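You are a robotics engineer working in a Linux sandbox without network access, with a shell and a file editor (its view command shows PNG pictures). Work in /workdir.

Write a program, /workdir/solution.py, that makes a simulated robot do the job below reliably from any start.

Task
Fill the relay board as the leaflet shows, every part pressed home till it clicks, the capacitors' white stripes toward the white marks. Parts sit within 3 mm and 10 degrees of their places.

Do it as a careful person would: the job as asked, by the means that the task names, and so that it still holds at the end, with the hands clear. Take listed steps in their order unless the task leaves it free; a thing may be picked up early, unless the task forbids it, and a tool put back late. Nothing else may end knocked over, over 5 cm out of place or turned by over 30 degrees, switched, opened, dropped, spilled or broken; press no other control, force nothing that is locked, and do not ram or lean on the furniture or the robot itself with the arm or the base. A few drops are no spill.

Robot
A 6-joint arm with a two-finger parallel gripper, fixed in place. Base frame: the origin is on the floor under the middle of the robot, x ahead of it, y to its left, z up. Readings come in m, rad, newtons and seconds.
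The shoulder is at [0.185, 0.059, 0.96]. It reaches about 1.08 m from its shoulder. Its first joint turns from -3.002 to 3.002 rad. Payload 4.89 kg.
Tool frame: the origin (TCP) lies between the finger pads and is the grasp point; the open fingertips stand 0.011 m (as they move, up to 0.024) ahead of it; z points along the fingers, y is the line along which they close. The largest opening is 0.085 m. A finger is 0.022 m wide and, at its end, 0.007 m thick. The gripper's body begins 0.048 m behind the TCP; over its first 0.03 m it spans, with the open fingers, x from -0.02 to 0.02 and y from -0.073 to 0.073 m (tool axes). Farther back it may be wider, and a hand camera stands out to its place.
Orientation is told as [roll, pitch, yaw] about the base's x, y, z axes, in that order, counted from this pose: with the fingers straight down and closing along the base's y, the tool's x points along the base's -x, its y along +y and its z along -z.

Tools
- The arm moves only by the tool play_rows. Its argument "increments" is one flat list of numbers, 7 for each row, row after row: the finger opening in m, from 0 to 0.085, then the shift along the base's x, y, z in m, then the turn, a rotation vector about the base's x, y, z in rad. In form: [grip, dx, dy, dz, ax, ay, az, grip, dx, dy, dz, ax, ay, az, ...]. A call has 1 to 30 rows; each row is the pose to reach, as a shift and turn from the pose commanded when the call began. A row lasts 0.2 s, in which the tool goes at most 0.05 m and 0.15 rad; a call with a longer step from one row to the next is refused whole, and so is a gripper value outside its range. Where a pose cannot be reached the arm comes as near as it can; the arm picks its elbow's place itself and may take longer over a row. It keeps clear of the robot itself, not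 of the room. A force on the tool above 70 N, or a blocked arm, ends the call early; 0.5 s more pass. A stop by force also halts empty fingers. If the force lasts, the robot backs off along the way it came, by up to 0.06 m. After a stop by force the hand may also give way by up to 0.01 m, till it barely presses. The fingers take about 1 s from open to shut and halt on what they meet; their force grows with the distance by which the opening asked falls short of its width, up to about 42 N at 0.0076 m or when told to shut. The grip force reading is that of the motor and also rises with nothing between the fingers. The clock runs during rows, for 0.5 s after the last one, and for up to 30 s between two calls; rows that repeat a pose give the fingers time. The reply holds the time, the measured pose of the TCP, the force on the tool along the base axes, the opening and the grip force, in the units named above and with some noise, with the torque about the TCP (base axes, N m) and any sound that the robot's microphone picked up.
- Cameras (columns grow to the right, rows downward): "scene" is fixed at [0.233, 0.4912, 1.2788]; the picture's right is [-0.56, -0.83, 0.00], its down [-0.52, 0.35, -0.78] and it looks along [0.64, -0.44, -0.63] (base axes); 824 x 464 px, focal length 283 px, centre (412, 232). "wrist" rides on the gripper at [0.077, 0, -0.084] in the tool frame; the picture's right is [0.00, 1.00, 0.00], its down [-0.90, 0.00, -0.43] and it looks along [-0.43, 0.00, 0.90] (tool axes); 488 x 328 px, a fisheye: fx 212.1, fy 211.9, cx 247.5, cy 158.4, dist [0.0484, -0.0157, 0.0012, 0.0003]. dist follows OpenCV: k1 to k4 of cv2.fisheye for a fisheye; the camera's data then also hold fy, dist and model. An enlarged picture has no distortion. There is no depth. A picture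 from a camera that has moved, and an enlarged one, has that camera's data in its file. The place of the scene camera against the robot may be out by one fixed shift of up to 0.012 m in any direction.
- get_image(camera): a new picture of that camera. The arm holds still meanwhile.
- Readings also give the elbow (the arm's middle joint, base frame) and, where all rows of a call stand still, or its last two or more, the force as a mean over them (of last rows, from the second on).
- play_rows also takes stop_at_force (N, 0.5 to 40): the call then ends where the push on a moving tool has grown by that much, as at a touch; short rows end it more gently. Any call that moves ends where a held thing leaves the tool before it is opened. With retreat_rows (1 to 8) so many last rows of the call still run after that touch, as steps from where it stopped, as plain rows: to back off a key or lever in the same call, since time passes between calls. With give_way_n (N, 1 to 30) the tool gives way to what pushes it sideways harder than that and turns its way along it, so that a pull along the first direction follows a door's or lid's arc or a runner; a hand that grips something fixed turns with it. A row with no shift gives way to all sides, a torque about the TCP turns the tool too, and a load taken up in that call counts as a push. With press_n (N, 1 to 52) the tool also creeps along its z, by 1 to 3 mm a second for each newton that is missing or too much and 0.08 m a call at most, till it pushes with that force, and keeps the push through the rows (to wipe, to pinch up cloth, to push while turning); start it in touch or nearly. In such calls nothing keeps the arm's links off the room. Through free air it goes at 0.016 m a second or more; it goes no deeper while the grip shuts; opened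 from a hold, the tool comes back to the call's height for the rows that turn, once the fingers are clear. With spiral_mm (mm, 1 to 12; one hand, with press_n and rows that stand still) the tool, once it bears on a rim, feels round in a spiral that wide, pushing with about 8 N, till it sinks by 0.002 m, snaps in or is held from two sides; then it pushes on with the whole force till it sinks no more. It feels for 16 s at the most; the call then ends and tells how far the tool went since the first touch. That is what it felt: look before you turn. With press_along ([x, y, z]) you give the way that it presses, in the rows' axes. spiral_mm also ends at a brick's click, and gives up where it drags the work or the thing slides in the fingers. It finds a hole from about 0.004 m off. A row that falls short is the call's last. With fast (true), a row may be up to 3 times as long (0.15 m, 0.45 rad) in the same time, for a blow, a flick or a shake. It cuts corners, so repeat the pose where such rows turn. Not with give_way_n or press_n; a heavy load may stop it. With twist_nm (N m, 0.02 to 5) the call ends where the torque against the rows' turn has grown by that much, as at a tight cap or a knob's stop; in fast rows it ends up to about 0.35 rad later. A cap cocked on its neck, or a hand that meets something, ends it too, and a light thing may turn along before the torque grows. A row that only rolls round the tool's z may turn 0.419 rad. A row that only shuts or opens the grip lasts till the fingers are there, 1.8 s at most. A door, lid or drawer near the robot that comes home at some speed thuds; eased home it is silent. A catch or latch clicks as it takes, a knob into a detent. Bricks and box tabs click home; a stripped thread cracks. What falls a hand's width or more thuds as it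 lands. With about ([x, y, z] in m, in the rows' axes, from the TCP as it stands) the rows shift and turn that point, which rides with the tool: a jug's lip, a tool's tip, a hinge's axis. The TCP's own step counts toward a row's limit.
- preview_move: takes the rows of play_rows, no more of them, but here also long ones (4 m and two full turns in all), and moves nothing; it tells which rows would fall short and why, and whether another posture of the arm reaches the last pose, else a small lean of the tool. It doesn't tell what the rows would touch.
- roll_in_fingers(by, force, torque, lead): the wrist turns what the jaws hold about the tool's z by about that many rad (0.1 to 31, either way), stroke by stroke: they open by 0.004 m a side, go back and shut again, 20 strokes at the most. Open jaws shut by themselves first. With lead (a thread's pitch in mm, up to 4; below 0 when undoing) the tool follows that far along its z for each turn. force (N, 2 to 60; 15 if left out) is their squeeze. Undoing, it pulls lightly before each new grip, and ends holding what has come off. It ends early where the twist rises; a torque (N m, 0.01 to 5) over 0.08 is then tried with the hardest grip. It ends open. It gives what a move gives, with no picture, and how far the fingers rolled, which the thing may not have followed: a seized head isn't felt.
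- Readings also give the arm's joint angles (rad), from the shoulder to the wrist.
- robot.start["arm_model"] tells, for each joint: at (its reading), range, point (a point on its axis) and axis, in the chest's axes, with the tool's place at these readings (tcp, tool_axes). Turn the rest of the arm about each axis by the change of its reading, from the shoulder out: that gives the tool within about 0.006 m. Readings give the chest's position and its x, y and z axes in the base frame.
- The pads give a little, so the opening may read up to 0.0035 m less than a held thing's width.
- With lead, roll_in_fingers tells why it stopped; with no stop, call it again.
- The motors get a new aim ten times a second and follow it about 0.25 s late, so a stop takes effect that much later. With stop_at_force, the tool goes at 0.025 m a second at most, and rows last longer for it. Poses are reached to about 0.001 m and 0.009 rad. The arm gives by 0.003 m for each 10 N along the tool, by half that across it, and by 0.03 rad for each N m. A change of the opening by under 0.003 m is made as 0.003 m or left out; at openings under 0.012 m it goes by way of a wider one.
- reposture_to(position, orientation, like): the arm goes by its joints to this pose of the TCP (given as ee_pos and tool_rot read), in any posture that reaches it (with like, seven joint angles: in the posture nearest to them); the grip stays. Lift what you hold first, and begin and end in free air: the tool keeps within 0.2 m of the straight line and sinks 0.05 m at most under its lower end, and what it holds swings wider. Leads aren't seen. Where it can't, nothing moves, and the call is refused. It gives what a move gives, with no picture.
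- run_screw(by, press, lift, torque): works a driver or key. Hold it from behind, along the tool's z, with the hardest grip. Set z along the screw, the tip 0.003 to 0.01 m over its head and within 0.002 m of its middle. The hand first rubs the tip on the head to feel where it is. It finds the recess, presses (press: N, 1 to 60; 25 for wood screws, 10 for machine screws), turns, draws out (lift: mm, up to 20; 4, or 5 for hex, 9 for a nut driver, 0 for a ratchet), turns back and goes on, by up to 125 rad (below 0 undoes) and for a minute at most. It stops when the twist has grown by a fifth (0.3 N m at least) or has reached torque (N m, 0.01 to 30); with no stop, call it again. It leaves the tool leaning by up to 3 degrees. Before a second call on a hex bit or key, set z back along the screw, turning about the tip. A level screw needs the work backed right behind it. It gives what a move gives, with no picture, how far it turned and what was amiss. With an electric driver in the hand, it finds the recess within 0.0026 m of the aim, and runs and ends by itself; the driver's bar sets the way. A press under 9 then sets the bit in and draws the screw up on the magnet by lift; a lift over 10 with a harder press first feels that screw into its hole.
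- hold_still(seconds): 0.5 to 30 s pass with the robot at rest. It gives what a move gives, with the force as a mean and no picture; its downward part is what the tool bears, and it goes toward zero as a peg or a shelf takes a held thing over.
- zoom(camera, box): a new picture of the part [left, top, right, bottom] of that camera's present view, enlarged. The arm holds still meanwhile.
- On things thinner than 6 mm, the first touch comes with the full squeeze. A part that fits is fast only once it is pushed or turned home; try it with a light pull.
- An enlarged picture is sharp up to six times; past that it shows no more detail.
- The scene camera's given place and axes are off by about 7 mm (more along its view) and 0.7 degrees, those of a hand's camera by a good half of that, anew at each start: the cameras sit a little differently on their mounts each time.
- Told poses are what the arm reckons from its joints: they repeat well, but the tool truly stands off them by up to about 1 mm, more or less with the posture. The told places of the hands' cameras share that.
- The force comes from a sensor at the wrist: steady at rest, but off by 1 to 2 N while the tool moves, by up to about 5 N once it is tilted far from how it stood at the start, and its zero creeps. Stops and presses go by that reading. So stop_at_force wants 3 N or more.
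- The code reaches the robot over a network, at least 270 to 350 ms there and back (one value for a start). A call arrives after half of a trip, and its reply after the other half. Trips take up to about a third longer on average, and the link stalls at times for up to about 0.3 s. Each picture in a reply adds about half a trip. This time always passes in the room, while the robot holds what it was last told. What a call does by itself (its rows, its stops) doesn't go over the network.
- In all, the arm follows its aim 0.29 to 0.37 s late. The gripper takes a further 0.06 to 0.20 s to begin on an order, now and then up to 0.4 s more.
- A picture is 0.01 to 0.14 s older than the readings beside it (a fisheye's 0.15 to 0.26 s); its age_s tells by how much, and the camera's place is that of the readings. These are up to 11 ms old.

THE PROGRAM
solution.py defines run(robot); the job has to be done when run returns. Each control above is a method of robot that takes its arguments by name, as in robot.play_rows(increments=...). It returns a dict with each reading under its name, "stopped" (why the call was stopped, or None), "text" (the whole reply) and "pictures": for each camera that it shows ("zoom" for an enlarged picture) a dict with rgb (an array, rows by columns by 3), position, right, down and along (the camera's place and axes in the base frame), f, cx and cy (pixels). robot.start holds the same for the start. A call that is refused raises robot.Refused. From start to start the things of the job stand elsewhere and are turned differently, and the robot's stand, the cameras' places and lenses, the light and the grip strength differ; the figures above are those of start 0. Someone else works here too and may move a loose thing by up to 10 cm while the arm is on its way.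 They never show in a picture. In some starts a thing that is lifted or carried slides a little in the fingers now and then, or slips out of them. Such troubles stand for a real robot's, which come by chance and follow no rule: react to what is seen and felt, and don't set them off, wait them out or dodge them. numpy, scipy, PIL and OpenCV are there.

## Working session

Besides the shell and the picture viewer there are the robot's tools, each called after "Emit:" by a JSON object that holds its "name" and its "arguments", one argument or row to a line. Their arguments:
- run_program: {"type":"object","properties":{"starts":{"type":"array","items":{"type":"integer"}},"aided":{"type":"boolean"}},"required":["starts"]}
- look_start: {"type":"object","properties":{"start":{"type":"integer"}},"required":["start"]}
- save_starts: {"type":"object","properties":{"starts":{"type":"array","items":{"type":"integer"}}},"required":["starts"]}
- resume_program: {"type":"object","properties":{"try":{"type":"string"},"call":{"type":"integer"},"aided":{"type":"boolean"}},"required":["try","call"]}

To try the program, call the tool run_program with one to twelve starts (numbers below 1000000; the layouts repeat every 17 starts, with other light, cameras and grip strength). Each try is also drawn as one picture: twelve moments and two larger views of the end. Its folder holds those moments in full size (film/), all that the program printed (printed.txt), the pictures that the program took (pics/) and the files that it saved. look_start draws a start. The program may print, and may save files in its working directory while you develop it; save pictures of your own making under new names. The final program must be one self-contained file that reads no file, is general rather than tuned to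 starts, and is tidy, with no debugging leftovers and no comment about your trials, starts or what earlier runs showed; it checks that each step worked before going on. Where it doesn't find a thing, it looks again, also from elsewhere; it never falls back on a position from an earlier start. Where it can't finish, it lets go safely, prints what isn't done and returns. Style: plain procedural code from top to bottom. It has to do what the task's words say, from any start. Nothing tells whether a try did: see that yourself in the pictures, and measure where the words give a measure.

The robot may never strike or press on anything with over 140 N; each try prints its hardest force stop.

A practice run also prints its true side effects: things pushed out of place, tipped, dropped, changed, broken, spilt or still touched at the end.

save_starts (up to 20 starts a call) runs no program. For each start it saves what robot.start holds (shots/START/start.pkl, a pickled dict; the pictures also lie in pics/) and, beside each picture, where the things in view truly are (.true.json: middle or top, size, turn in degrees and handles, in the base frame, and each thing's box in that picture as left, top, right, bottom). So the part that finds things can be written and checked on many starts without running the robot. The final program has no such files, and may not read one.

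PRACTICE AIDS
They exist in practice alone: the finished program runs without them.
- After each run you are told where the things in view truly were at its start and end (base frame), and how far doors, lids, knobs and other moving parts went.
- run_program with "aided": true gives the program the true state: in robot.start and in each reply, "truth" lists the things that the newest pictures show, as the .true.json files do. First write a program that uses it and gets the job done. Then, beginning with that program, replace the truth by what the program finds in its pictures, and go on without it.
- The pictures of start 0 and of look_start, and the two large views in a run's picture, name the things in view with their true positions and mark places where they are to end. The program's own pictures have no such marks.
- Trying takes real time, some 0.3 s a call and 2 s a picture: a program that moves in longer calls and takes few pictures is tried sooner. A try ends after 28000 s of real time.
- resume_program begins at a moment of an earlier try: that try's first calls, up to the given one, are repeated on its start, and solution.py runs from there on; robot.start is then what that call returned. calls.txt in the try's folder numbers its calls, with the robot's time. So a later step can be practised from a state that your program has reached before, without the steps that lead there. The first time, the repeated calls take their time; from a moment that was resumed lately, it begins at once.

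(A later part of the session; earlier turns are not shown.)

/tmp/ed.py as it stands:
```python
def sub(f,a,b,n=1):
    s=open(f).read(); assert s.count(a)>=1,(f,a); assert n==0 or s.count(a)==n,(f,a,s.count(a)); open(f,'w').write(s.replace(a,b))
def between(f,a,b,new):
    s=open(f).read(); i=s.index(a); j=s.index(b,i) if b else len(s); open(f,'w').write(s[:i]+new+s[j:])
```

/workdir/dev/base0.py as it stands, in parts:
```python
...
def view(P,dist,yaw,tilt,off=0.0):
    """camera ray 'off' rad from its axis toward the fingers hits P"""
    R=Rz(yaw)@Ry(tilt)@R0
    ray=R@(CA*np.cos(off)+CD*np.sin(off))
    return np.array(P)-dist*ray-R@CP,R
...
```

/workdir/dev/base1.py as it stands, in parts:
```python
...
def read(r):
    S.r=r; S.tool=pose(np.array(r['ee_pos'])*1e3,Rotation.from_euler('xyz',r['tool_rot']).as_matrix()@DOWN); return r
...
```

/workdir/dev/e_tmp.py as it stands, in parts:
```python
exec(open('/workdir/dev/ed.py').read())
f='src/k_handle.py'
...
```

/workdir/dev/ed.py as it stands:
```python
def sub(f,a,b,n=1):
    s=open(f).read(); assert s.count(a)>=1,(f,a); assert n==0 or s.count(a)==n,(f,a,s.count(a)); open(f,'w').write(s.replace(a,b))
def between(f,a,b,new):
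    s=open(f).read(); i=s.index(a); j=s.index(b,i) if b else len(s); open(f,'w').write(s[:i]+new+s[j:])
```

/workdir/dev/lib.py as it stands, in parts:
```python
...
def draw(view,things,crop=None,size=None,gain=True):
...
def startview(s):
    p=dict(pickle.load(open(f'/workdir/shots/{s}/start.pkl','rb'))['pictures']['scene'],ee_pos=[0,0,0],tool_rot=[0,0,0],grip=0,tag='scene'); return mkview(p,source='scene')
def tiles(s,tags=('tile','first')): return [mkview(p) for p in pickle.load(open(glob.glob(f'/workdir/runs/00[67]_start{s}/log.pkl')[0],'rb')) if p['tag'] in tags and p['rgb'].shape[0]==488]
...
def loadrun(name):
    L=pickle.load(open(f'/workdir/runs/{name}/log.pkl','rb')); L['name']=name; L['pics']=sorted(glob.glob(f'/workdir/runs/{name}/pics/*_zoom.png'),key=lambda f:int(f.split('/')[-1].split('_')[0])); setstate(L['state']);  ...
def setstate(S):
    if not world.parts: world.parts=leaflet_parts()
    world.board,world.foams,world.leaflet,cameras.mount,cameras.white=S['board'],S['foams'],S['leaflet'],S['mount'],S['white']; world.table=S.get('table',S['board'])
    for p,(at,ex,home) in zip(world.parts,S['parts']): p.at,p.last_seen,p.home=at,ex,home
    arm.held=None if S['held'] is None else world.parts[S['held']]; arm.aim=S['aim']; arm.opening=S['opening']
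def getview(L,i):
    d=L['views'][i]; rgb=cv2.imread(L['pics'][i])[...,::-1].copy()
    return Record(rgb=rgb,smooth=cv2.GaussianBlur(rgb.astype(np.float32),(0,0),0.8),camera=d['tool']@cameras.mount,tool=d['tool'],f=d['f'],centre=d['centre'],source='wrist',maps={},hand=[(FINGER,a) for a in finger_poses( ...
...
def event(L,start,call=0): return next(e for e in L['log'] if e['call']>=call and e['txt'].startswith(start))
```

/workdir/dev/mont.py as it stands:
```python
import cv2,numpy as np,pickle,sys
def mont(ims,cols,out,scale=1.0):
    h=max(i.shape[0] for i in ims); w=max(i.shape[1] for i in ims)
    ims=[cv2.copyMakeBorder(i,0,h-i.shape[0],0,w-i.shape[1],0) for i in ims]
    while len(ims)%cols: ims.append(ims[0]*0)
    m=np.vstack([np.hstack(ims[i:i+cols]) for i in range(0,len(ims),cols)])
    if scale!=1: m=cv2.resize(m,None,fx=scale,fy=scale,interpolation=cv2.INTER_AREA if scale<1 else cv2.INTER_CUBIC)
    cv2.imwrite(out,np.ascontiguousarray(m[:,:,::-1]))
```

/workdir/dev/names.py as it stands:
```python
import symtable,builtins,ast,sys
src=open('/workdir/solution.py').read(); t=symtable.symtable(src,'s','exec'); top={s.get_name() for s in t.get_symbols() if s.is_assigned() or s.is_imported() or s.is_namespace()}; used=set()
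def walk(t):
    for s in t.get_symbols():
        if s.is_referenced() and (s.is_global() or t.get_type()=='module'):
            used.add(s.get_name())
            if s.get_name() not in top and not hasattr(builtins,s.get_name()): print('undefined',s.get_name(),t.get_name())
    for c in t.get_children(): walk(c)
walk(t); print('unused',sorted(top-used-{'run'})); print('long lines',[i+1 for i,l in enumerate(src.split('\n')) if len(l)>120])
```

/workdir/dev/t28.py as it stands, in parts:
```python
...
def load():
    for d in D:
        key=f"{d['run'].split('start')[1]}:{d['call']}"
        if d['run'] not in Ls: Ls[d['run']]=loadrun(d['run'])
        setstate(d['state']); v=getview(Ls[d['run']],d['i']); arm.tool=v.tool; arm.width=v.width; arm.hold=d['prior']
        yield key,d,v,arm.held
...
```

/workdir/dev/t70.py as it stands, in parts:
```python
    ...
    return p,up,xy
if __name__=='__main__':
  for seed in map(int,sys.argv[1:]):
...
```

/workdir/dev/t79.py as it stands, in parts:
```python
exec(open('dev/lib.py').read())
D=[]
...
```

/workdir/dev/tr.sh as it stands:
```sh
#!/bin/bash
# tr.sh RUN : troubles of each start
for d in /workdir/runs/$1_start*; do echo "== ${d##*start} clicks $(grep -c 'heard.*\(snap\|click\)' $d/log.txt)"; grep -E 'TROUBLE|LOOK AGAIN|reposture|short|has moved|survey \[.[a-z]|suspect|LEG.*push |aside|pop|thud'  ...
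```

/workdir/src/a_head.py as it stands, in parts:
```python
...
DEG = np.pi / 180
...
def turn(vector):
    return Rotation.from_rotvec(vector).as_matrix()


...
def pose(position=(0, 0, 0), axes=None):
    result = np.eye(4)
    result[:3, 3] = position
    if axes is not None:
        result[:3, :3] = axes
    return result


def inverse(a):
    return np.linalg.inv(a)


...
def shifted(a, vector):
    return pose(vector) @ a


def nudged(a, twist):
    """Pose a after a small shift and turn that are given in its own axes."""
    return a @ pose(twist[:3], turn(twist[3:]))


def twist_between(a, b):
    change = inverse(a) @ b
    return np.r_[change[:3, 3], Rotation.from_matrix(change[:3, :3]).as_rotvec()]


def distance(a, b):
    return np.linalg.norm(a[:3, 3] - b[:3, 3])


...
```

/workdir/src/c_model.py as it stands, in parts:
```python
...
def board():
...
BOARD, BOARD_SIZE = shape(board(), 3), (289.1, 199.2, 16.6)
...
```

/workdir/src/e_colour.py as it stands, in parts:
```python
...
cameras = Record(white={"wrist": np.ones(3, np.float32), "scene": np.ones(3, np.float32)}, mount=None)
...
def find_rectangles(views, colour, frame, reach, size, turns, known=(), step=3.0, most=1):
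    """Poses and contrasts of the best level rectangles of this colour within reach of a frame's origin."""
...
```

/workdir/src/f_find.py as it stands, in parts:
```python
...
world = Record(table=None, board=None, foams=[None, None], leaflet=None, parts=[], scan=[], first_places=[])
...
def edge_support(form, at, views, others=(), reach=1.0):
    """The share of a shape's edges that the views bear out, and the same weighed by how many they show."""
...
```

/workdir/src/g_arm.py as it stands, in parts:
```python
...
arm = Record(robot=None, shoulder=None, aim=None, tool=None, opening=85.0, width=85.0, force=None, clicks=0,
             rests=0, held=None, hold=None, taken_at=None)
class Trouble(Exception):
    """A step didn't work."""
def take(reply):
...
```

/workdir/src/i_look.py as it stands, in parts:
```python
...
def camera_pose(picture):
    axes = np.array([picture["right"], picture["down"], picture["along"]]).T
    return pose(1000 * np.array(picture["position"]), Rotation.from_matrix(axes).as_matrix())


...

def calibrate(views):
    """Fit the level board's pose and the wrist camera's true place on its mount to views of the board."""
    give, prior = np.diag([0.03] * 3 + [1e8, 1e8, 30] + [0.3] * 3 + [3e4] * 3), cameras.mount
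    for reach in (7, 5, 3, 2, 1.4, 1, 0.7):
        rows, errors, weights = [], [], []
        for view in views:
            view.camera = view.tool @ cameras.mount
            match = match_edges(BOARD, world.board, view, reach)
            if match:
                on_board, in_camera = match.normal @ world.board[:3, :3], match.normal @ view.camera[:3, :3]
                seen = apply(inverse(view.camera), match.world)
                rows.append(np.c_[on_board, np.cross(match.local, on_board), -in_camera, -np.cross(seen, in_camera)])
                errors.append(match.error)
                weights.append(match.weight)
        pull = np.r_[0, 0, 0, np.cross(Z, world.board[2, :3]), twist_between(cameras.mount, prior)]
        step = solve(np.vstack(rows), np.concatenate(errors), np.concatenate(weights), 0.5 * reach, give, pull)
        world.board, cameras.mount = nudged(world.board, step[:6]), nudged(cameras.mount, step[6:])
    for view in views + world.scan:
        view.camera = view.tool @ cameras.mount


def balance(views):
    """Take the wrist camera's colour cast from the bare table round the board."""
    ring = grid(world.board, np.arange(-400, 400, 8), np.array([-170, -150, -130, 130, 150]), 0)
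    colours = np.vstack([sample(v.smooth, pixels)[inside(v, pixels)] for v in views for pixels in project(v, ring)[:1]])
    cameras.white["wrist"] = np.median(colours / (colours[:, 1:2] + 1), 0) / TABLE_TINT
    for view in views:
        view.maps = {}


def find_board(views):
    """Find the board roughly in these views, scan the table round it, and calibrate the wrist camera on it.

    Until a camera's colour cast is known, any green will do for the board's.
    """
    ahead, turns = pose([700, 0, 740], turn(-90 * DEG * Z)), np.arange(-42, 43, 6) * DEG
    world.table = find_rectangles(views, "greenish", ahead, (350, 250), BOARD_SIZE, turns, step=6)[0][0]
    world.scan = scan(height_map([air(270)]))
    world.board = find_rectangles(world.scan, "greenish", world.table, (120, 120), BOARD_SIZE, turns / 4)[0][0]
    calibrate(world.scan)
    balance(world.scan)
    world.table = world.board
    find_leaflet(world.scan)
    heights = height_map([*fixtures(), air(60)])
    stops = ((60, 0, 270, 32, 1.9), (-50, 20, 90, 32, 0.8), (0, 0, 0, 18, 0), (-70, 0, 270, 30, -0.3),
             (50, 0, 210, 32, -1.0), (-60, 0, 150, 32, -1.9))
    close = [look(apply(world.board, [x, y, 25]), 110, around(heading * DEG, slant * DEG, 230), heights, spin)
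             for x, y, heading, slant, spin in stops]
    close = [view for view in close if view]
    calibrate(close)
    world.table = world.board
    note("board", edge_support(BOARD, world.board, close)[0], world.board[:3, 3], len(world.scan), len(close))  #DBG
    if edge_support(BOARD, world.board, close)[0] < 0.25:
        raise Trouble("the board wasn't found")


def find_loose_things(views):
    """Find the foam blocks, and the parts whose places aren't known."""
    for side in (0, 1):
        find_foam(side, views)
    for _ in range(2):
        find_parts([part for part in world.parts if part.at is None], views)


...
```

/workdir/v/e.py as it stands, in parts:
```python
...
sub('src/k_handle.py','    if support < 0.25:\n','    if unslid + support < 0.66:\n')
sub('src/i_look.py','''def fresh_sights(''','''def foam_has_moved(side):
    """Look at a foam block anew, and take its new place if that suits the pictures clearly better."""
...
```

```bash
cd /workdir; cp -r src old/src_033; dev/tr.sh 033 | grep -A12 -v "5000" | awk '/^== /{s=$2} s!=5000' | cut -c1-120 | head -40; grep -h " foam " runs/033*/log.txt | cut -c1-90; cut -c1-125 runs/033_start5000/log.txt | grep -v -e halfway -e relaxed -e " host " | head -75
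```

```text
41 TROUBLE orange relay it is no longer where it was 
58 suspect orange relay 1.39 [-413.66 23.85 11.83]
89 suspect orange relay 0.93 [-3.33 -65.01 16.27]
97 suspect orange relay 0.58 [-9.29 -66.16 47.27]
103 suspect orange relay 0.57 [-7.53 -71.40 34.39]
103 suspect orange relay 1.31 [-407.46 29.71 17.04]
123 suspect orange relay 1.43 [-411.41 25.69 13.11]
126 TROUBLE orange relay it is no longer where it was 
143 suspect orange relay 1.34 [-408.89 24.51 11.74]
174 suspect orange relay 0.83 [-202.70 44.83 18.73]
182 suspect orange relay 0.30 [-34.79 93.08 57.75]
186 suspect orange relay 0.04 [-472.11 141.47 17.44]
194 suspect orange relay 1.39 [-407.60 29.64 16.21]
214 suspect orange relay 1.81 [-416.05 25.01 10.99]
214 TROUBLE orange relay it is nowhere to be seen 
225 TROUBLE blue relay it is no longer where it was 
237 suspect blue relay 1.70 [-491.82 108.19 11.34]
273 suspect blue relay 1.57 [-443.90 97.26 11.63]
303 suspect blue relay 1.03 [-443.54 101.90 15.71]
303 suspect blue relay 0.57 [-9.38 -66.19 47.48]
309 suspect blue relay 0.53 [-6.33 -69.93 36.06]
309 suspect blue relay 1.34 [-445.46 104.01 12.57]
329 suspect blue relay 1.19 [-447.79 103.95 15.26]
394 TROUBLE orange relay it is no longer where it was 
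402 TROUBLE orange relay it is no longer where it was 
435 suspect orange relay 1.72 [-436.65 -18.31 11.48]
447 TROUBLE orange relay it is no longer where it was 
448 LOOK AGAIN
468 has moved 2-way plug [75.22 100.97 6.08]
468 has moved 3-way plug [-251.86 -146.03 -1.19]
468 has moved 4-way plug [168.82 55.92 -4.21]
== 5001 clicks 18
286 TROUBLE heat sink it doesn't click; it may be upside down 
== 5002 clicks 18
== 5003 clicks 18
159 LEG fuse cover aside 0.00 False 0.00
173 LEG yellow fuse push 68.62 True 0.00
184 LEG yellow fuse push 77.92 True 0.00
215 TROUBLE yellow fuse it slipped out of the fingers 
223 suspect yellow fuse 2.07 [-311.19 139.74 5.16]
368 foam 2 0.66 0.80 [-0.22 -0.49 0.67 -10.12 0.19 -0.04]
380 foam 2 0.71 0.70 [0.01 0.22 -0.09 1.41 1.75 0.83]
362 foam 2 0.77 0.79 [0.09 -0.20 0.10 -1.75 -2.07 -0.56]
425 foam 2 0.86 0.91 [-0.29 0.11 -0.08 -0.52 -1.52 -1.29]
390 foam 2 0.81 0.89 [0.18 0.10 -0.43 0.10 4.46 3.58]
403 foam 2 0.66 0.81 [0.12 0.14 0.52 -1.46 -3.99 -1.14]
412 foam 2 0.82 0.88 [-0.25 -0.02 -0.17 -0.17 3.84 0.98]
359 foam 2 0.69 0.88 [-0.15 0.50 -0.48 -1.55 -0.56 0.96]
367 foam 2 0.85 0.89 [0.27 0.07 -0.14 2.01 1.79 -1.07]
33 board 0.29 [753.03 -67.53 739.85] 10 6
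33 survey []
38 examine orange relay 2 0.95 0.17 0.65
38 LEG orange relay socket 55.00 False 39.90
41 before grip 0.28 [0.15 0.14 -0.09 -0.22 0.04 0.14]
41 TROUBLE orange relay it is no longer where it was 
47 examine orange relay 2 0.84 0.07 0.56
49 examine orange relay 3 0.78 0.06 0.36
52 examine orange relay 4 0.61 0.06 0.53
58 suspect orange relay 1.39 [-413.66 23.85 11.83]
63 examine orange relay 2 0.86 0.13 0.55
65 examine orange relay 3 0.69 0.08 0.33
68 examine orange relay 4 0.57 0.06 0.36
89 suspect orange relay 0.93 [-3.33 -65.01 16.27]
93 examine orange relay 2 0.57 0.04 0.24
95 examine orange relay 3 0.59 0.01 0.19
97 examine orange relay 4 0.57 0.01 0.19
97 suspect orange relay 0.58 [-9.29 -66.16 47.27]
101 examine orange relay 2 0.35 0.01 0.26
103 examine orange relay 3 0.21 0.00 0.19
103 suspect orange relay 0.57 [-7.53 -71.40 34.39]
103 suspect orange relay 1.31 [-407.46 29.71 17.04]
123 suspect orange relay 1.43 [-411.41 25.69 13.11]
123 LEG orange relay socket 45.00 True 39.90
126 before grip 0.27 [-0.07 0.37 0.13 0.65 -0.15 0.11]
126 TROUBLE orange relay it is no longer where it was 
132 examine orange relay 2 0.85 0.11 0.57
134 examine orange relay 3 0.78 0.07 0.40
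137 examine orange relay 4 0.61 0.07 0.36
143 suspect orange relay 1.34 [-408.89 24.51 11.74]
148 examine orange relay 2 0.65 0.03 0.34
150 examine orange relay 3 0.66 0.03 0.53
153 examine orange relay 4 0.54 0.05 0.35
174 suspect orange relay 0.83 [-202.70 44.83 18.73]
178 examine orange relay 2 0.41 0.01 0.18
180 examine orange relay 3 0.34 0.01 0.17
182 examine orange relay 4 0.33 0.01 0.13
182 suspect orange relay 0.30 [-34.79 93.08 57.75]
186 examine orange relay 2 0.04 0.01 0.19
186 suspect orange relay 0.04 [-472.11 141.47 17.44]
194 examine orange relay 2 -0.31 0.02 0.05
194 suspect orange relay 1.39 [-407.60 29.64 16.21]
214 suspect orange relay 1.81 [-416.05 25.01 10.99]
214 TROUBLE orange relay it is nowhere to be seen 
219 examine blue relay 2 1.15 0.04 0.70
221 examine blue relay 3 0.94 0.04 0.69
223 examine blue relay 4 0.97 0.09 0.76
223 LEG blue relay table 90.00 True 39.90
225 before grip 0.03 [0.01 0.04 0.01 -0.01 0.01 0.01]
225 TROUBLE blue relay it is no longer where it was 
231 examine blue relay 2 -0.16 0.00 0.02
237 suspect blue relay 1.70 [-491.82 108.19 11.34]
244 examine blue relay 2 0.84 0.11 0.53
247 examine blue relay 3 0.94 0.18 0.78
247 LEG blue relay table 90.00 True 39.90
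250 before grip 0.43 [-0.36 -1.08 -0.57 0.69 0.07 -0.38]
252 gripped 27.90 27.90 [0.00 0.40 1.40] [-0.24 -0.37 -0.03 -0.04 0.16 -0.21]
254 laid 2.72 [-0.40 -0.10 0.20]
261 examine blue relay 2 0.60 0.00 0.41
263 examine blue relay 3 0.44 0.01 0.28
266 examine blue relay 4 0.56 0.05 0.42
273 suspect blue relay 1.57 [-443.90 97.26 11.63]
278 examine blue relay 2 0.66 0.04 0.45
280 examine blue relay 3 0.48 0.01 0.31
283 examine blue relay 4 0.59 0.03 0.42
303 suspect blue relay 1.03 [-443.54 101.90 15.71]
303 suspect blue relay 0.57 [-9.38 -66.19 47.48]
307 examine blue relay 2 0.36 0.02 0.24
309 examine blue relay 3 0.24 0.00 0.16
309 suspect blue relay 0.53 [-6.33 -69.93 36.06]
309 suspect blue relay 1.34 [-445.46 104.01 12.57]
329 suspect blue relay 1.19 [-447.79 103.95 15.26]
329 LEG blue relay socket 50.00 False 39.90
332 before grip 0.48 [0.46 -1.04 -0.20 1.39 0.21 -0.07]
334 gripped 27.90 27.90 [-0.50 0.90 0.60] [-0.56 0.42 -0.32 0.03 -0.21 0.20]
```

```bash
cd /workdir; export OMP_NUM_THREADS=1 OPENBLAS_NUM_THREADS=1; grep -h "^[0-9]* board" runs/02[0-5]*/log.txt runs/03*/log.txt | awk '{print $3}' | sort | tr '\n' ' '; cat > dev/t80.py <<'E'
exec(open('dev/lib.py').read())
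def note(*a,**k): pass
def start_mount(name):
    j=json.load(open(f'runs/{name}/pics/000_wrist.json')); return j
name='033_start5000'; L=loadrun(name); S=event(L,'survey')['state']; setstate(S); V=[getview(L,i) for i in range(16)]
print(start_mount(name).keys()); M=[pickle.load(open(f,'rb'))['state']['mount'] for f in glob.glob('runs/03*_start*/log.pkl')]
nom=pose([77,0,-84],np.array([[0,1,0],[-0.9029,0,-0.4298],[-0.4298,0,0.9029]]).T)
for m in M: print(twist_between(nom,m)*[1,1,1,1e3,1e3,1e3],'<--' if np.allclose(m,cameras.mount) else '')
print([round(edge_support(BOARD,world.board,[v])[0],2) for v in V])
ims=[cv2.resize(draw(V[i],[(BOARD,world.board)]),(520,520),interpolation=cv2.INTER_AREA) for i in (2,10,13)]
cv2.imwrite('v/a.png',np.hstack(ims)[...,::-1])
E
python3 dev/t80.py; sed -n '/^def match_edges/,/^def refine/p' src/d_edge.py
```

```text
0.29 0.49 0.51 0.52 0.52 0.57 0.58 0.58 0.58 0.58 0.59 0.59 0.60 0.60 0.61 0.61 0.62 0.62 0.62 0.62 0.63 0.63 0.63 0.63 0.63 0.63 0.63 0.63 0.64 0.64 0.64 0.65 0.65 0.65 0.65 0.65 0.66 0.66 0.66 0.66 0.66 0.66 0.66 0.66 0.66 0.66 0.66 0.66 0.66 0.66 0.67 0.67 0.67 0.68 0.68 0.68 0.68 0.68 0.68 0.68 0.68 0.68 0.68 dict_keys(['position', 'right', 'down', 'along', 'f', 'cx', 'cy', 'fy', 'dist', 'model', 'age_s'])
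[ 0.94  0.39  3.04 -9.37  4.61 -2.25] 
[-0.36  0.94 -8.6  -4.63 -1.14 -4.92] 
[ 3.08  1.83  2.96 -9.03 -3.08  6.89] 
[-2.42  2.15  1.13 -1.3   1.03 10.41] 
[-4.44 -4.16  3.89 -0.6   3.63  1.19] 
[-1.91  5.08  2.39  2.03  2.65 -1.58] 
[ 0.11  4.49 -1.87  2.05  0.64 -8.4 ] 
[ 1.61  1.    4.39 -2.67  2.29 -2.1 ] 
[-3.49  3.79  2.73  2.78 -1.56  8.7 ] 
[-1.53 -2.81  7.07  2.61  4.11  0.02] 
[ 2.39 -0.31  2.06 -3.38  0.85 -1.55] 
[ 0.02 -0.32  0.84  1.72 -6.88  0.29] 
[  5.98   5.72  -6.78   2.74  -4.58 -15.24] <--
[ 1.46 -0.8  -1.38 -4.36  3.11  1.46] 
[ 1.53  5.07  2.02  0.08  5.97 -3.93] 
[-2.71  0.06 -3.09 -2.27 -7.79  0.4 ] 
[np.float64(0.19), np.float64(0.12), np.float64(0.1), np.float64(0.15), np.float64(0.14), np.float64(0.01), np.float64(0.05), np.float64(0.26), np.float64(0.04), np.float64(0.21), np.float64(0.18), np.float64(0.74), np.float64(0.31), np.float64(0.23), np.float64(0.14), np.float64(0.08)]
def match_edges(form, at, view, reach, others=(), tinted=False):
    """Pair the visible edge points of a shape with picture edges no more than reach away.

    If tinted, the outline of the shape's body prefers edges where the body's colour ends.
    """
    eye = view.camera[:3, 3]
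    index, local, tangent, outward, outline = seen_edges(form, apply(inverse(at), eye))
    world = apply(at, local)
    pixels, depth = project(view, world)
    keep = inside(view, pixels, 5) & ~hidden(world, eye, [*view.hand, *others])
    if keep.sum() < 3:
        return None
    index, local, tangent, outward, outline, world, pixels, depth = (
        a[keep] for a in (index, local, tangent, outward, outline, world, pixels, depth))
    along = unit(project(view, world + 0.1 * tangent @ at[:3, :3].T)[0] - pixels)
    across = along[:, ::-1] * [-1, 1]
    scale = depth / view.f
    limit = max(reach / np.median(scale), 1.6)
    offsets = np.linspace(-1, 1, 2 * int(min(limit, 11) + 2) + 1) * (limit + 1.5)
    strength = edge_strength(view, pixels, along, across, offsets)
    left, middle, right = strength[:, :-2], strength[:, 1:-1], strength[:, 2:]
    merit = np.sqrt(middle) * np.exp(-0.7 * (offsets[1:-1] / limit) ** 2) * ((middle >= left) & (middle >= right))
    if tinted:
        out = np.sign(dot(project(view, world + outward @ at[:3, :3].T)[0] - pixels, across))[:, None]
        line = pixels[:, None] + offsets[None, 1:-1, None] * across[:, None]
        within, without = (sample(colour_map(view, form.solids[0].colour), line + (side * out * across)[:, None])
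                           for side in (-2.5, 2.5))
        body = outline & form.body[index]
        merit[body] *= 0.3 + np.clip(within - without, 0, 1)[body]
    best = np.arange(len(index)), merit.argmax(1)
    left, middle, right = left[best], middle[best], right[best]
    fraction = np.clip(0.5 * (right - left) / np.maximum(2 * middle - left - right, 1e-6), -0.5, 0.5)
    error = (offsets[1:-1][best[1]] + fraction * (offsets[1] - offsets[0])) * scale
    clarity = np.where(merit[best] > 0, middle ** 2 / (middle ** 2 + 0.035 ** 2), 0)
    slant = dot(pixels - view.centre, across) / view.f
    normal = np.c_[across, -slant] @ view.camera[:3, :3].T
    soft = ~outline & (form.edges[index, 12] > 0)
    return Record(index=index, local=local, world=world, pixels=pixels, normal=normal, error=error, scale=scale,
                  clarity=clarity, weight=clarity * np.where(soft, 0.2, 1.0), soft=soft)


def solve(rows, errors, weights, tolerance, stiffness, pull):
    """Robust least squares, with a spring of the given stiffness that pulls toward a prior."""
    step = np.zeros(rows.shape[1])
    for widen in (2.0, 1.3, 1.0, 1.0):
        w = weights / (1 + ((errors - rows @ step) / (tolerance * widen)) ** 2) ** 2
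        step = np.linalg.solve((rows.T * w) @ rows + stiffness, (rows.T * w) @ errors + stiffness @ pull)
    return step


def refine(form, at, views, reaches, give, others=(), prior=None):
```

```bash
cd /workdir; export OMP_NUM_THREADS=1 OPENBLAS_NUM_THREADS=1; cat > dev/t81.py <<'E'
exec(open('dev/lib.py').read())
def note(*a,**k): pass
def load(name):
    L=loadrun(name); S=event(L,'survey')['state']; setstate(S); V=[getview(L,i) for i in range(16)]
    j=json.load(open(f'runs/{name}/pics/000_wrist.json')); s=int(name.split('start')[1])
    return L,S,V,j
def told_mount(name):
    s=name.split('start')[1]; st=pickle.load(open(f'shots/{s}/start.pkl','rb')); take(st); return inverse(arm.tool)@camera_pose(st['pictures']['wrist'])
def go(V,mount,board,cal=None,say=False):
    cal=cal or calibrate; cameras.mount=mount; world.scan=V[:10]; cameras.white=dict(wrist=np.ones(3,np.float32))
    for v in V: v.camera=v.tool@mount; v.maps={}
    world.board=find_rectangles(world.scan,'greenish',board,(60,60),BOARD_SIZE,np.arange(-42,43,6)*DEG/4)[0][0]; world.board[2,3]=740
    out=[]
    for W in (V[:10],V[10:]):
        cal(W); out.append(edge_support(BOARD,world.board,W)[0])
        if say: print(round(out[-1],2),world.board[:3,3],twist_between(mount,cameras.mount)*[1,1,1,1e3,1e3,1e3])
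    return out
if __name__=='__main__':
    name='033_start5000'; L,S,V,j=load(name); m=told_mount(name); b=pose([750,-70,740],turn(-90*DEG*Z))
    go(V,m,b,say=True)
    for k in range(3): calibrate(V[10:]); print(edge_support(BOARD,world.board,V[10:])[0],world.board[:3,3],twist_between(m,cameras.mount)*[1,1,1,1e3,1e3,1e3])
    go(V,m,b,lambda W:(calibrate(W),calibrate(W)),say=True)
E
echo ok
```

```text
ok
```

Emit:
{"name": "save_starts", "arguments": {
  "starts": [5000]
}}

```text
shots/5000: start.pkl, pics/000_scene.true.json, pics/000_wrist.true.json
```

```bash
cd /workdir; export OMP_NUM_THREADS=1 OPENBLAS_NUM_THREADS=1; python3 dev/t81.py
```

```text
0.53 [755.62 -67.13 739.27] [ 4.81  7.44 -2.22  7.95 -1.19  3.34]
0.29 [753.03 -67.53 739.85] [  5.18   4.85  -6.13   4.54  -4.5  -16.52]
0.5054589715137522 [750.2  -70.89 738.91] [ 3.75  2.43 -4.77  9.3  -4.33  6.03]
0.508203852006163 [750.21 -70.88 738.9 ] [ 3.56  2.39 -4.74  9.21 -3.87  7.09]
0.5080770695990592 [750.21 -70.88 738.9 ] [ 3.54  2.39 -4.73  9.2  -3.8   7.17]
0.53 [756.75 -66.41 739.29] [ 5.36  8.86 -1.36  8.8  -1.63  3.01]
0.5 [750.2  -70.89 738.9 ] [ 3.75  2.43 -4.76  9.3  -4.32  5.99]
```

```bash
cd /workdir; export OMP_NUM_THREADS=1 OPENBLAS_NUM_THREADS=1; cat > dev/t82.py <<'E'
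exec(open('dev/t81.py').read().split("if __name__")[0])
import inspect
src=open('src/i_look.py').read(); src=src[src.index('def calibrate'):src.index('def balance')]
def variant(reaches,stiff='0.3'):
    g={}; exec(src.replace('(7, 5, 3, 2, 1.4, 1, 0.7)',str(reaches)).replace('[0.3] * 3',f'[{stiff}] * 3'),globals(),g); return g['calibrate']
A=(7,5,3,2,1.4,1,0.7)
VAR=dict(A=variant(A),AA=variant(A+A),B=variant((12,9,7,7,5,5,3,3,2,2,1.4,1,0.7)),C=variant((12,9,7,5,3,2)+A))
names=[f.split('/')[1] for f in sorted(glob.glob('runs/03[23]_start*/log.pkl'))][int(sys.argv[1])::2]
R={k:[] for k in VAR}; r=np.random.default_rng(int(sys.argv[1]))
for name in names:
    L,S,V,j=load(name); b=S['board'].copy(); good=S['mount']
    if name.endswith('5000'): go(V,told_mount(name),b,VAR['AA']); good=cameras.mount
    for k in range(4):
        m=nudged(good,r.normal(0,1,6)*[5,5,5,.009,.009,.009]); line_=[]
        for key,cal in VAR.items():
            t0=time.process_time(); o=go(V,m,b,cal); R[key].append([o[1],distance(cameras.mount,good),time.process_time()-t0]); line_.append(f'{key} {o[1]:.2f}/{distance(cameras.mount,good):.1f}')
        if max(R[key][-1][1] for key in VAR)>0.8: print(name[-4:],twist_between(good,m)*[1,1,1,1e3,1e3,1e3],*line_,flush=True)
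for k,v in R.items(): v=np.array(v); print(k,len(v),'bad',(v[:,1]>0.8).sum(),'cpu',v[:,2].mean().round(1))
E
(timeout 560 python3 dev/t82.py 0 > v/t82a.txt 2>&1 &); timeout 560 python3 dev/t82.py 1 > v/t82b.txt 2>&1; sleep 15; cat v/t82a.txt v/t82b.txt | cut -c1-150
```

```text
5000 [  0.81  -2.93  -6.71 -12.61   4.52   8.91] A 0.33/1.9 AA 0.51/0.0 B 0.51/0.0 C 0.51/0.0
5000 [ -0.82  -5.37   4.37 -11.52  -6.42   5.59] A 0.30/3.1 AA 0.51/0.0 B 0.51/0.0 C 0.51/0.0
5000 [-11.25   1.93  -2.91   0.98  -0.68   1.82] A 0.09/25.0 AA 0.09/28.8 B 0.12/26.9 C 0.13/27.2
5000 [ 3.47 -3.79  7.1   6.53  7.59 10.48] A 0.27/10.3 AA 0.25/5.5 B 0.51/0.2 C 0.51/0.2
5002 [-7.11  1.29 -2.84 -9.27 -9.39  2.42] A 0.31/4.5 AA 0.68/0.0 B 0.68/0.0 C 0.68/0.0
A 32 bad 5 cpu 2.0
AA 32 bad 2 cpu 2.9
B 32 bad 1 cpu 2.7
C 32 bad 1 cpu 2.8
5003 [  7.62  -7.62 -12.33   5.55  22.93  -9.01] A 0.14/26.1 AA 0.18/12.8 B 0.68/0.0 C 0.68/0.0
A 32 bad 1 cpu 2.0
AA 32 bad 1 cpu 2.9
B 32 bad 0 cpu 2.8
C 32 bad 0 cpu 2.8
```

```bash
cd /workdir; export OMP_NUM_THREADS=1 OPENBLAS_NUM_THREADS=1; python3 - <<'E'
s=open('dev/t82.py').read()
a=s.index('VAR=dict('); b=s.index('names=')
s=s[:a]+'''B=(12,9,7,7,5,5,3,3,2,2,1.4,1,0.7)
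def two(k,first=A,second=B):
    f,g=variant(first,k),variant(second)
    return lambda W:(f if len(W)==10 else g)(W)
VAR=dict(AA=variant(B),s30=two('30'),s300=two('300'),s300B=two('300',B))
'''+s[b:]
s=s.replace('[5,5,5,.009,.009,.009]','[6,6,6,.01,.01,.01]').replace('range(4)','range(10 if name.endswith("5000") else 3)')
open('dev/t82.py','w').write(s)
E
(timeout 560 python3 dev/t82.py 0 > v/t82a.txt 2>&1 &); timeout 560 python3 dev/t82.py 1 > v/t82b.txt 2>&1; for i in $(seq 40); do pgrep -f t82.py >/dev/null && sleep 4; done; cat v/t82a.txt v/t82b.txt | cut -c1-150
```

```text
3003 [-13.95  -1.31  -7.48  -7.32  -5.44  -3.16] AA 0.66/0.0 s30 0.22/10.3 s300 0.20/16.0 s300B 0.34/3.6
4052 [ 8.08  4.69  1.59 -3.14 14.58 19.6 ] AA 0.18/7.5 s30 0.18/15.7 s300 0.18/15.8 s300B 0.16/17.5
4052 [ 10.81   7.89   2.14 -12.08  -0.04   6.56] AA 0.67/0.0 s30 0.31/3.3 s300 0.28/5.6 s300B 0.67/0.2
4078 [  9.5    7.92   3.8  -22.04   0.52   6.84] AA 0.30/5.9 s30 0.14/19.8 s300 0.13/20.2 s300B 0.66/0.2
5000 [  0.29  12.01   1.13  -6.33  -3.78 -10.91] AA 0.10/28.5 s30 0.20/11.8 s300 0.20/11.8 s300B 0.20/11.8
5000 [-1.72  9.45 -2.6  -7.35  2.5  10.31] AA 0.11/29.0 s30 0.41/0.6 s300 0.26/5.0 s300B 0.29/5.9
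5000 [-13.5    2.32  -3.49   1.09  -0.76   2.02] AA 0.14/25.6 s30 0.51/0.5 s300 0.51/0.5 s300B 0.51/0.5
5000 [ -8.54   1.55  -3.41 -10.3  -10.43   2.68] AA 0.13/26.3 s30 0.51/0.4 s300 0.51/0.4 s300B 0.51/0.4
5002 [-14.19   7.37   2.04   4.24   3.71   3.83] AA 0.68/0.0 s30 0.30/7.5 s300 0.30/7.5 s300B 0.68/0.2
AA 31 bad 6 cpu 3.0
s30 31 bad 6 cpu 2.5
s300 31 bad 7 cpu 2.5
s300B 31 bad 4 cpu 3.0
4047 [-16.27 -11.33  -1.05  -4.22   2.14   2.17] AA 0.65/0.0 s30 0.20/15.3 s300 0.20/15.8 s300B 0.20/15.8
4047 [12.71 -6.67 -2.27 20.43  6.47  6.63] AA 0.65/0.0 s30 0.27/9.2 s300 0.27/9.1 s300B 0.27/9.1
5011 [  9.14  -9.15 -14.8    6.17  25.48 -10.01] AA 0.63/0.0 s30 0.13/21.7 s300 0.16/23.8 s300B 0.12/17.6
AA 24 bad 0 cpu 2.9
s30 24 bad 3 cpu 2.4
s300 24 bad 3 cpu 2.5
s300B 24 bad 3 cpu 3.0
```

```bash
cd /workdir; export OMP_NUM_THREADS=1 OPENBLAS_NUM_THREADS=1; cat > v/e.py <<'E'
exec(open('dev/ed.py').read())
between('src/i_look.py','def calibrate(views):','        rows, errors, weights = [], [], []','''def calibrate(views, stiffness):
    """Fit the level board's pose and the wrist camera's true place on its mount to views of the board.

    Where the hand is turned alike in all views, a shift of the one looks like one of the other: hold the camera stiffly.
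    """
    give, prior = np.diag([0.03] * 3 + [1e8, 1e8, 30] + [stiffness] * 3 + [3e4] * 3), cameras.mount
    for reach in (12, 9, 7, 7, 5, 5, 3, 3, 2, 2, 1.4, 1, 0.7):
''')
sub('src/i_look.py',"a shift of the one looks like one of the other: hold the camera stiffly.","the two shifts can't be told apart and the camera is held stiffly.")
sub('src/i_look.py','''    for view in views + world.scan:
        view.camera = view.tool @ cameras.mount
''','''    for view in views + world.scan:
        view.camera = view.tool @ cameras.mount


def calibrate_closely(views):
    """Calibrate on close views, from other places of the camera too if the board's edges don't bear the first out."""
    board, mount, fits = world.board, cameras.mount, []
    for shift in np.vstack([0 * Z, *(far * np.eye(3) for far in (6, -6, 12, -12))]):
        world.board, cameras.mount = board, shifted(mount, shift)
        calibrate(views, 0.3)
        fits.append((edge_support(BOARD, world.board, views)[0], world.board, cameras.mount))
        if fits[-1][0] > 0.47:
            break
    support, world.board, cameras.mount = max(fits, key=lambda fit: fit[0])
    note("board", support, world.board[:3, 3], len(world.scan), len(views), len(fits))  #DBG
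    if support < 0.35:
        raise Trouble("the board wasn't found")
    calibrate(views, 0.3)
''')
sub('src/i_look.py','    calibrate(world.scan)\n','    calibrate(world.scan, 30)\n')
between('src/i_look.py','    close = [view for view in close if view]\n','def find_loose_things','''    calibrate_closely([view for view in close if view])
    world.table = world.board


''')
s=open('dev/t82.py').read()
s='''exec(open('dev/t81.py').read().split("if __name__")[0])
N=[0]
def note(*a,**k): N[0]=a[-1]
def cal(W):
    if len(W)==10: calibrate(W,30)
    else:
        with suppress(Trouble): calibrate_closely(W)
names=[f.split('/')[1] for f in sorted(glob.glob('runs/03[23]_start*/log.pkl'))][int(sys.argv[1])::2]
R=[]; r=np.random.default_rng(int(sys.argv[1]))
for name in names:
    L,S,V,j=load(name); b=S['board'].copy(); good=S['mount']
    if name.endswith('5000'): go(V,told_mount(name),b,cal,say=True); good=cameras.mount
    for k in range(10 if name.endswith("5000") else 4):
        m=nudged(good,r.normal(0,1,6)*[6,6,6,.01,.01,.01]); t0=time.process_time(); o=go(V,m,b,cal); R.append([o[1],distance(cameras.mount,good),time.process_time()-t0,N[0]])
        if R[-1][1]>0.5 or N[0]>1: print(name[-4:],twist_between(good,m)*[1,1,1,1e3,1e3,1e3],np.array(R[-1]),flush=True)
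v=np.array(R); print(len(v),'bad',(v[:,1]>0.5).sum(),'cpu',v[:,2].mean().round(1))
'''
open('dev/t83.py','w').write(s)
E
python3 v/e.py; (timeout 560 python3 dev/t83.py 0 > v/t82a.txt 2>&1 &); timeout 560 python3 dev/t83.py 1 > v/t82b.txt 2>&1; for i in $(seq 60); do pgrep -f t83.py >/dev/null && sleep 4; done; cat v/t82a.txt v/t82b.txt | cut -c1-150
```

```text
3003 [-13.95  -1.31  -7.48  -7.32  -5.44  -3.16] [0.66 0.01 6.69 3.  ]
0.43 [754.56 -70.21 735.78] [ 0.12  0.13 -0.11  1.28  2.37  6.51]
0.51 [750.21 -70.88 738.9 ] [ 3.52  2.38 -4.73  9.19 -3.75  7.22]
5000 [-14.19   7.37   2.04   4.24   3.71   3.83] [ 0.09  7.25 15.61 13.  ]
5000 [  1.92  -2.15 -11.41  -1.09  -8.04  10.8 ] [0.51 0.02 7.84 5.  ]
38 bad 1 cpu 4.6
4047 [-16.27 -11.33  -1.05  -4.22   2.14   2.17] [ 0.12  8.49 15.44 13.  ]
5003 [  9.14  -9.15 -14.8    6.17  25.48 -10.01] [ 0.68  0.06 15.87 13.  ]
32 bad 1 cpu 4.9
```

```bash
cd /workdir && export OMP_NUM_THREADS=1 OPENBLAS_NUM_THREADS=1 && cat dev/build.sh && dev/build.sh final; python3 dev/names.py; awk 'length>120' solution.py; wc -l solution.py; diff -r old/src_033 src
```

```text
#!/bin/bash
# build.sh dbg | final
cd /workdir
if [ "$1" = final ]; then cat src/*.py | grep -v '#DBG' > solution.py; else cat src/*.py dev/dbg.py $2 > solution.py; fi
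python3 -m py_compile solution.py && rm -rf __pycache__ && wc -l solution.py
2030 solution.py
unused []
long lines []
2030 solution.py
diff -r old/src_033/i_look.py src/i_look.py
93,96c93,99
< def calibrate(views):
<     """Fit the level board's pose and the wrist camera's true place on its mount to views of the board."""
<     give, prior = np.diag([0.03] * 3 + [1e8, 1e8, 30] + [0.3] * 3 + [3e4] * 3), cameras.mount
<     for reach in (7, 5, 3, 2, 1.4, 1, 0.7):
---
> def calibrate(views, stiffness):
>     """Fit the level board's pose and the wrist camera's true place on its mount to views of the board.
> 
>     Where the hand is turned alike in all views, the two shifts can't be told apart and the camera is held stiffly.
>     """
>     give, prior = np.diag([0.03] * 3 + [1e8, 1e8, 30] + [stiffness] * 3 + [3e4] * 3), cameras.mount
>     for reach in (12, 9, 7, 7, 5, 5, 3, 3, 2, 2, 1.4, 1, 0.7):
113a117,132
> def calibrate_closely(views):
>     """Calibrate on close views, from other places of the camera too if the board's edges don't bear the first out."""
>     board, mount, fits = world.board, cameras.mount, []
>     for shift in np.vstack([0 * Z, *(far * np.eye(3) for far in (6, -6, 12, -12))]):
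>         world.board, cameras.mount = board, shifted(mount, shift)
>         calibrate(views, 0.3)
>         fits.append((edge_support(BOARD, world.board, views)[0], world.board, cameras.mount))
>         if fits[-1][0] > 0.47:
>             break
>     support, world.board, cameras.mount = max(fits, key=lambda fit: fit[0])
>     note("board", support, world.board[:3, 3], len(world.scan), len(views), len(fits))  #DBG
>     if support < 0.35:
>         raise Trouble("the board wasn't found")
>     calibrate(views, 0.3)
> 
> 
132c151
<     calibrate(world.scan)
---
>     calibrate(world.scan, 30)
141,142c160
<     close = [view for view in close if view]
<     calibrate(close)
---
>     calibrate_closely([view for view in close if view])
144,146d161
<     note("board", edge_support(BOARD, world.board, close)[0], world.board[:3, 3], len(world.scan), len(close))  #DBG
<     if edge_support(BOARD, world.board, close)[0] < 0.25:
<         raise Trouble("the board wasn't found")
```

```bash
cd /workdir && cat src/l_main.py && cat dev/dbg.py | head -80
```

```text
# ---------------------------------------------------------------- the job

def make_room(part):
    """Lay the nearest loose neighbour of a part somewhere else. Gives whether there was one."""
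    for other in sorted(loose_parts(), key=lambda other: distance(other.at, part.at)):
        if other is not part and distance(other.at, part.at) < 220 and examine(other):
            heights = height_map(things(but=other))
            places = [p for p in free_places(middle_of(other), heights) if np.linalg.norm(p - middle_of(part)) > 260]
            leg = laying_leg(other, resting_ways(other)[0], None, places, heights, (0, 8, -8))
            if leg:
                note("LEG", other.name, "aside", 0.0, False, 0.0)  #DBG
                pick_up(other, leg, heights)
                put_down(leg.goal @ inverse(arm.hold))
                return True
    return False


def take_leg(part, leg, heights):
    """Move a part by one leg of its way. The same isn't tried again until the part has been carried somewhere."""
    note("LEG", part.name, leg.kind, np.arccos(-leg.grip[2, 2]) / DEG, leg.grip[2, 0] < -0.1, float(leg.opening))  #DBG
    part.tried.append(part.at @ leg.grip)
    if leg.kind == "push":
        push(part, leg)
        return
    pick_up(part, leg, heights)
    if leg.kind == "table":
        put_down(leg.goal @ inverse(arm.hold))
    else:
        set_in(part, leg)
    part.tried = []


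def fit_part(part):
    """Take a part from where it lies to its socket, by as many legs as that needs."""
    leg = None
    for _ in range(7):
        part.guesses = []
        if not (leg and leg.kind == "pocket") and (part.at is None or not examine(part)):
            search(part)
        heights = height_map(things(but=part))
        leg = plan(part, heights)
        if leg is None and part.tried:
            part.tried = []
            leg = plan(part, heights)
        if leg is None and make_room(part):
            continue
        leg = leg or pushing_leg(part, heights, anyhow=True)
        if leg is None:
            raise Trouble("there is no room for a grip")
        if leg.kind == "pocket" and foam_has_moved(part.pockets[0][0]):
            leg = None
        else:
            take_leg(part, leg, heights)
        if part.home:
            return
    raise Trouble("no way to its socket was found")


def put_back():
    """Lay what is still in the fingers where it came from, or else on what lies under the hand."""
    for from_afar in (False, True):
        with suppress(Trouble):
            if arm.held and from_afar:
                withdraw()
            if arm.held:
                put_down(arm.taken_at)
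    with suppress(Trouble):
        if arm.held:
            for _ in range(3):
                if feel(shifted(arm.aim, -100 * Z), 4):
                    break
            let_go(arm.width + 8)


def try_part(part):
    """One go at a part. It leaves the fingers empty and the hand in free air."""
    try:
        fit_part(part)
    except (Trouble, ValueError) as trouble:
        note("TROUBLE", part.name, trouble, _tb.format_exc() * isinstance(trouble, ValueError), at=None)  #DBG
        part.trouble = str(trouble)
        put_back()
        withdraw()


def is_due(part):
    """Whether a part is still to be fitted. The cover waits for all the fuses."""
    waits = part.name == "fuse cover" and not all(p.home for p in world.parts if p.name.endswith("fuse"))
    return not part.home and not waits


def do_step(parts, passes):
    """Fit these parts, with a new look over the table before each further pass."""
    for number in range(passes):
        if number and any(map(is_due, parts)):
            note("LOOK AGAIN")  #DBG
            with suppress(Trouble):
                look_again()
        for part in parts:
            for _ in range(3):
                if is_due(part):
                    try_part(part)


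def run(robot):
    arm.robot = robot
    take(robot.start)
    arm.aim, arm.shoulder = arm.tool, 1000 * np.array(robot.start["chest position"]) + 60 * X
    world.parts = leaflet_parts()
    try:
        survey()
        note("survey", [part.name for part in world.parts if part.at is None], at=None)  #DBG
        for step in sorted({part.step for part in world.parts}):
            do_step([part for part in world.parts if part.step == step], 3)
        do_step(world.parts, 2)
        withdraw()
    except Trouble as trouble:
        print(f"Stopped: {trouble}.")
    for part in world.parts:
        if not part.home:
            print(f"Not done: the {part.name} isn't in its socket ({part.trouble}).")


# ---- development only
import pickle as _pk, time as _tm, traceback as _tb
np.set_printoptions(precision=2, suppress=True, linewidth=200, floatmode='fixed')
_D = Record(calls=0, t=0, log=[], views=[], file=None, t0=0)
def note(*a, **k):
    txt = ' '.join(f'{x:.2f}' if isinstance(x, (float, np.floating)) else str(x).replace('  ', ' ').replace('  ', ' ').replace('[ ', '[') for x in a)
    _D.file.write(f'{_D.calls} {txt}\n'); _D.file.flush()
    if k or a[0] == 'LEG':
        _D.log.append(dict(k, txt=txt, call=_D.calls, nviews=len(_D.views), hold=arm.hold, tool=arm.tool, state=_state()))
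def _state():
    return dict(table=world.table, board=world.board, foams=list(world.foams), leaflet=world.leaflet, mount=cameras.mount, white=dict(cameras.white), aim=arm.aim, opening=arm.opening,
                held=next((i for i, p in enumerate(world.parts) if p is arm.held), None), parts=[(p.at, p.last_seen, p.home) for p in world.parts])
_KNOWN = {'stopped','text','t','ee_pos','tool_rot','wrist_force','wrist_torque','gripper_width','finger_force','joint angles','elbow','pictures','truth','chest position','chest axes','arm_model','mean force',"joints allow a turn about the tool's z of"}
class _Robot:
    def __init__(s, r): s.r = r; s.start = r.start; s.Refused = r.Refused
    def __getattr__(s, name):
        def call(**k):
            _D.calls += 1; r = getattr(s.r, name)(**k); _D.last = f"{r.get('t', 0) - _D.t:.1f}s {r.get('stopped')} " + str({a: b for a, b in r.items() if a not in _KNOWN}); _D.t = r.get('t', _D.t); _D.joints = r.get('joint angles'); _D.truth = r.get('truth')
            if r.get('heard'): note('heard', r['heard'])
            if r.get('stopped') and 'as much as was asked' not in r['stopped']: note('stopped', r['stopped'][:150])
            return r
        return call
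_D.cpu, _D.real, _has_room = 450, 3900, has_room
def has_room(*a, **k):
    if _tm.process_time() > _D.cpu or _tm.time() - _D.t0 > _D.real: raise RuntimeError('watchdog')
    return _has_room(*a, **k)
_picture, _run = picture, run
def picture(point, radius):
    v = _picture(point, radius); _D.views.append(dict(call=_D.calls, tool=v.tool, f=v.f, centre=v.centre, width=arm.width, truth=_D.truth)); return v
def run(robot):
    _D.file = open('log.txt', 'w'); _D.t0 = _tm.time(); c0 = _tm.process_time()
    try: _run(_Robot(robot))
    except Exception: print(_tb.format_exc()[-700:])
    finally:
        _pk.dump(dict(log=_D.log, views=_D.views, state=_state()), open('log.pkl', 'wb'))
        import resource; print(f'sim {_D.t:.0f}s real {_tm.time()-_D.t0:.0f}s cpu {_tm.process_time()-c0:.0f}s calls {_D.calls} mem {resource.getrusage(0).ru_maxrss//1024}')
```

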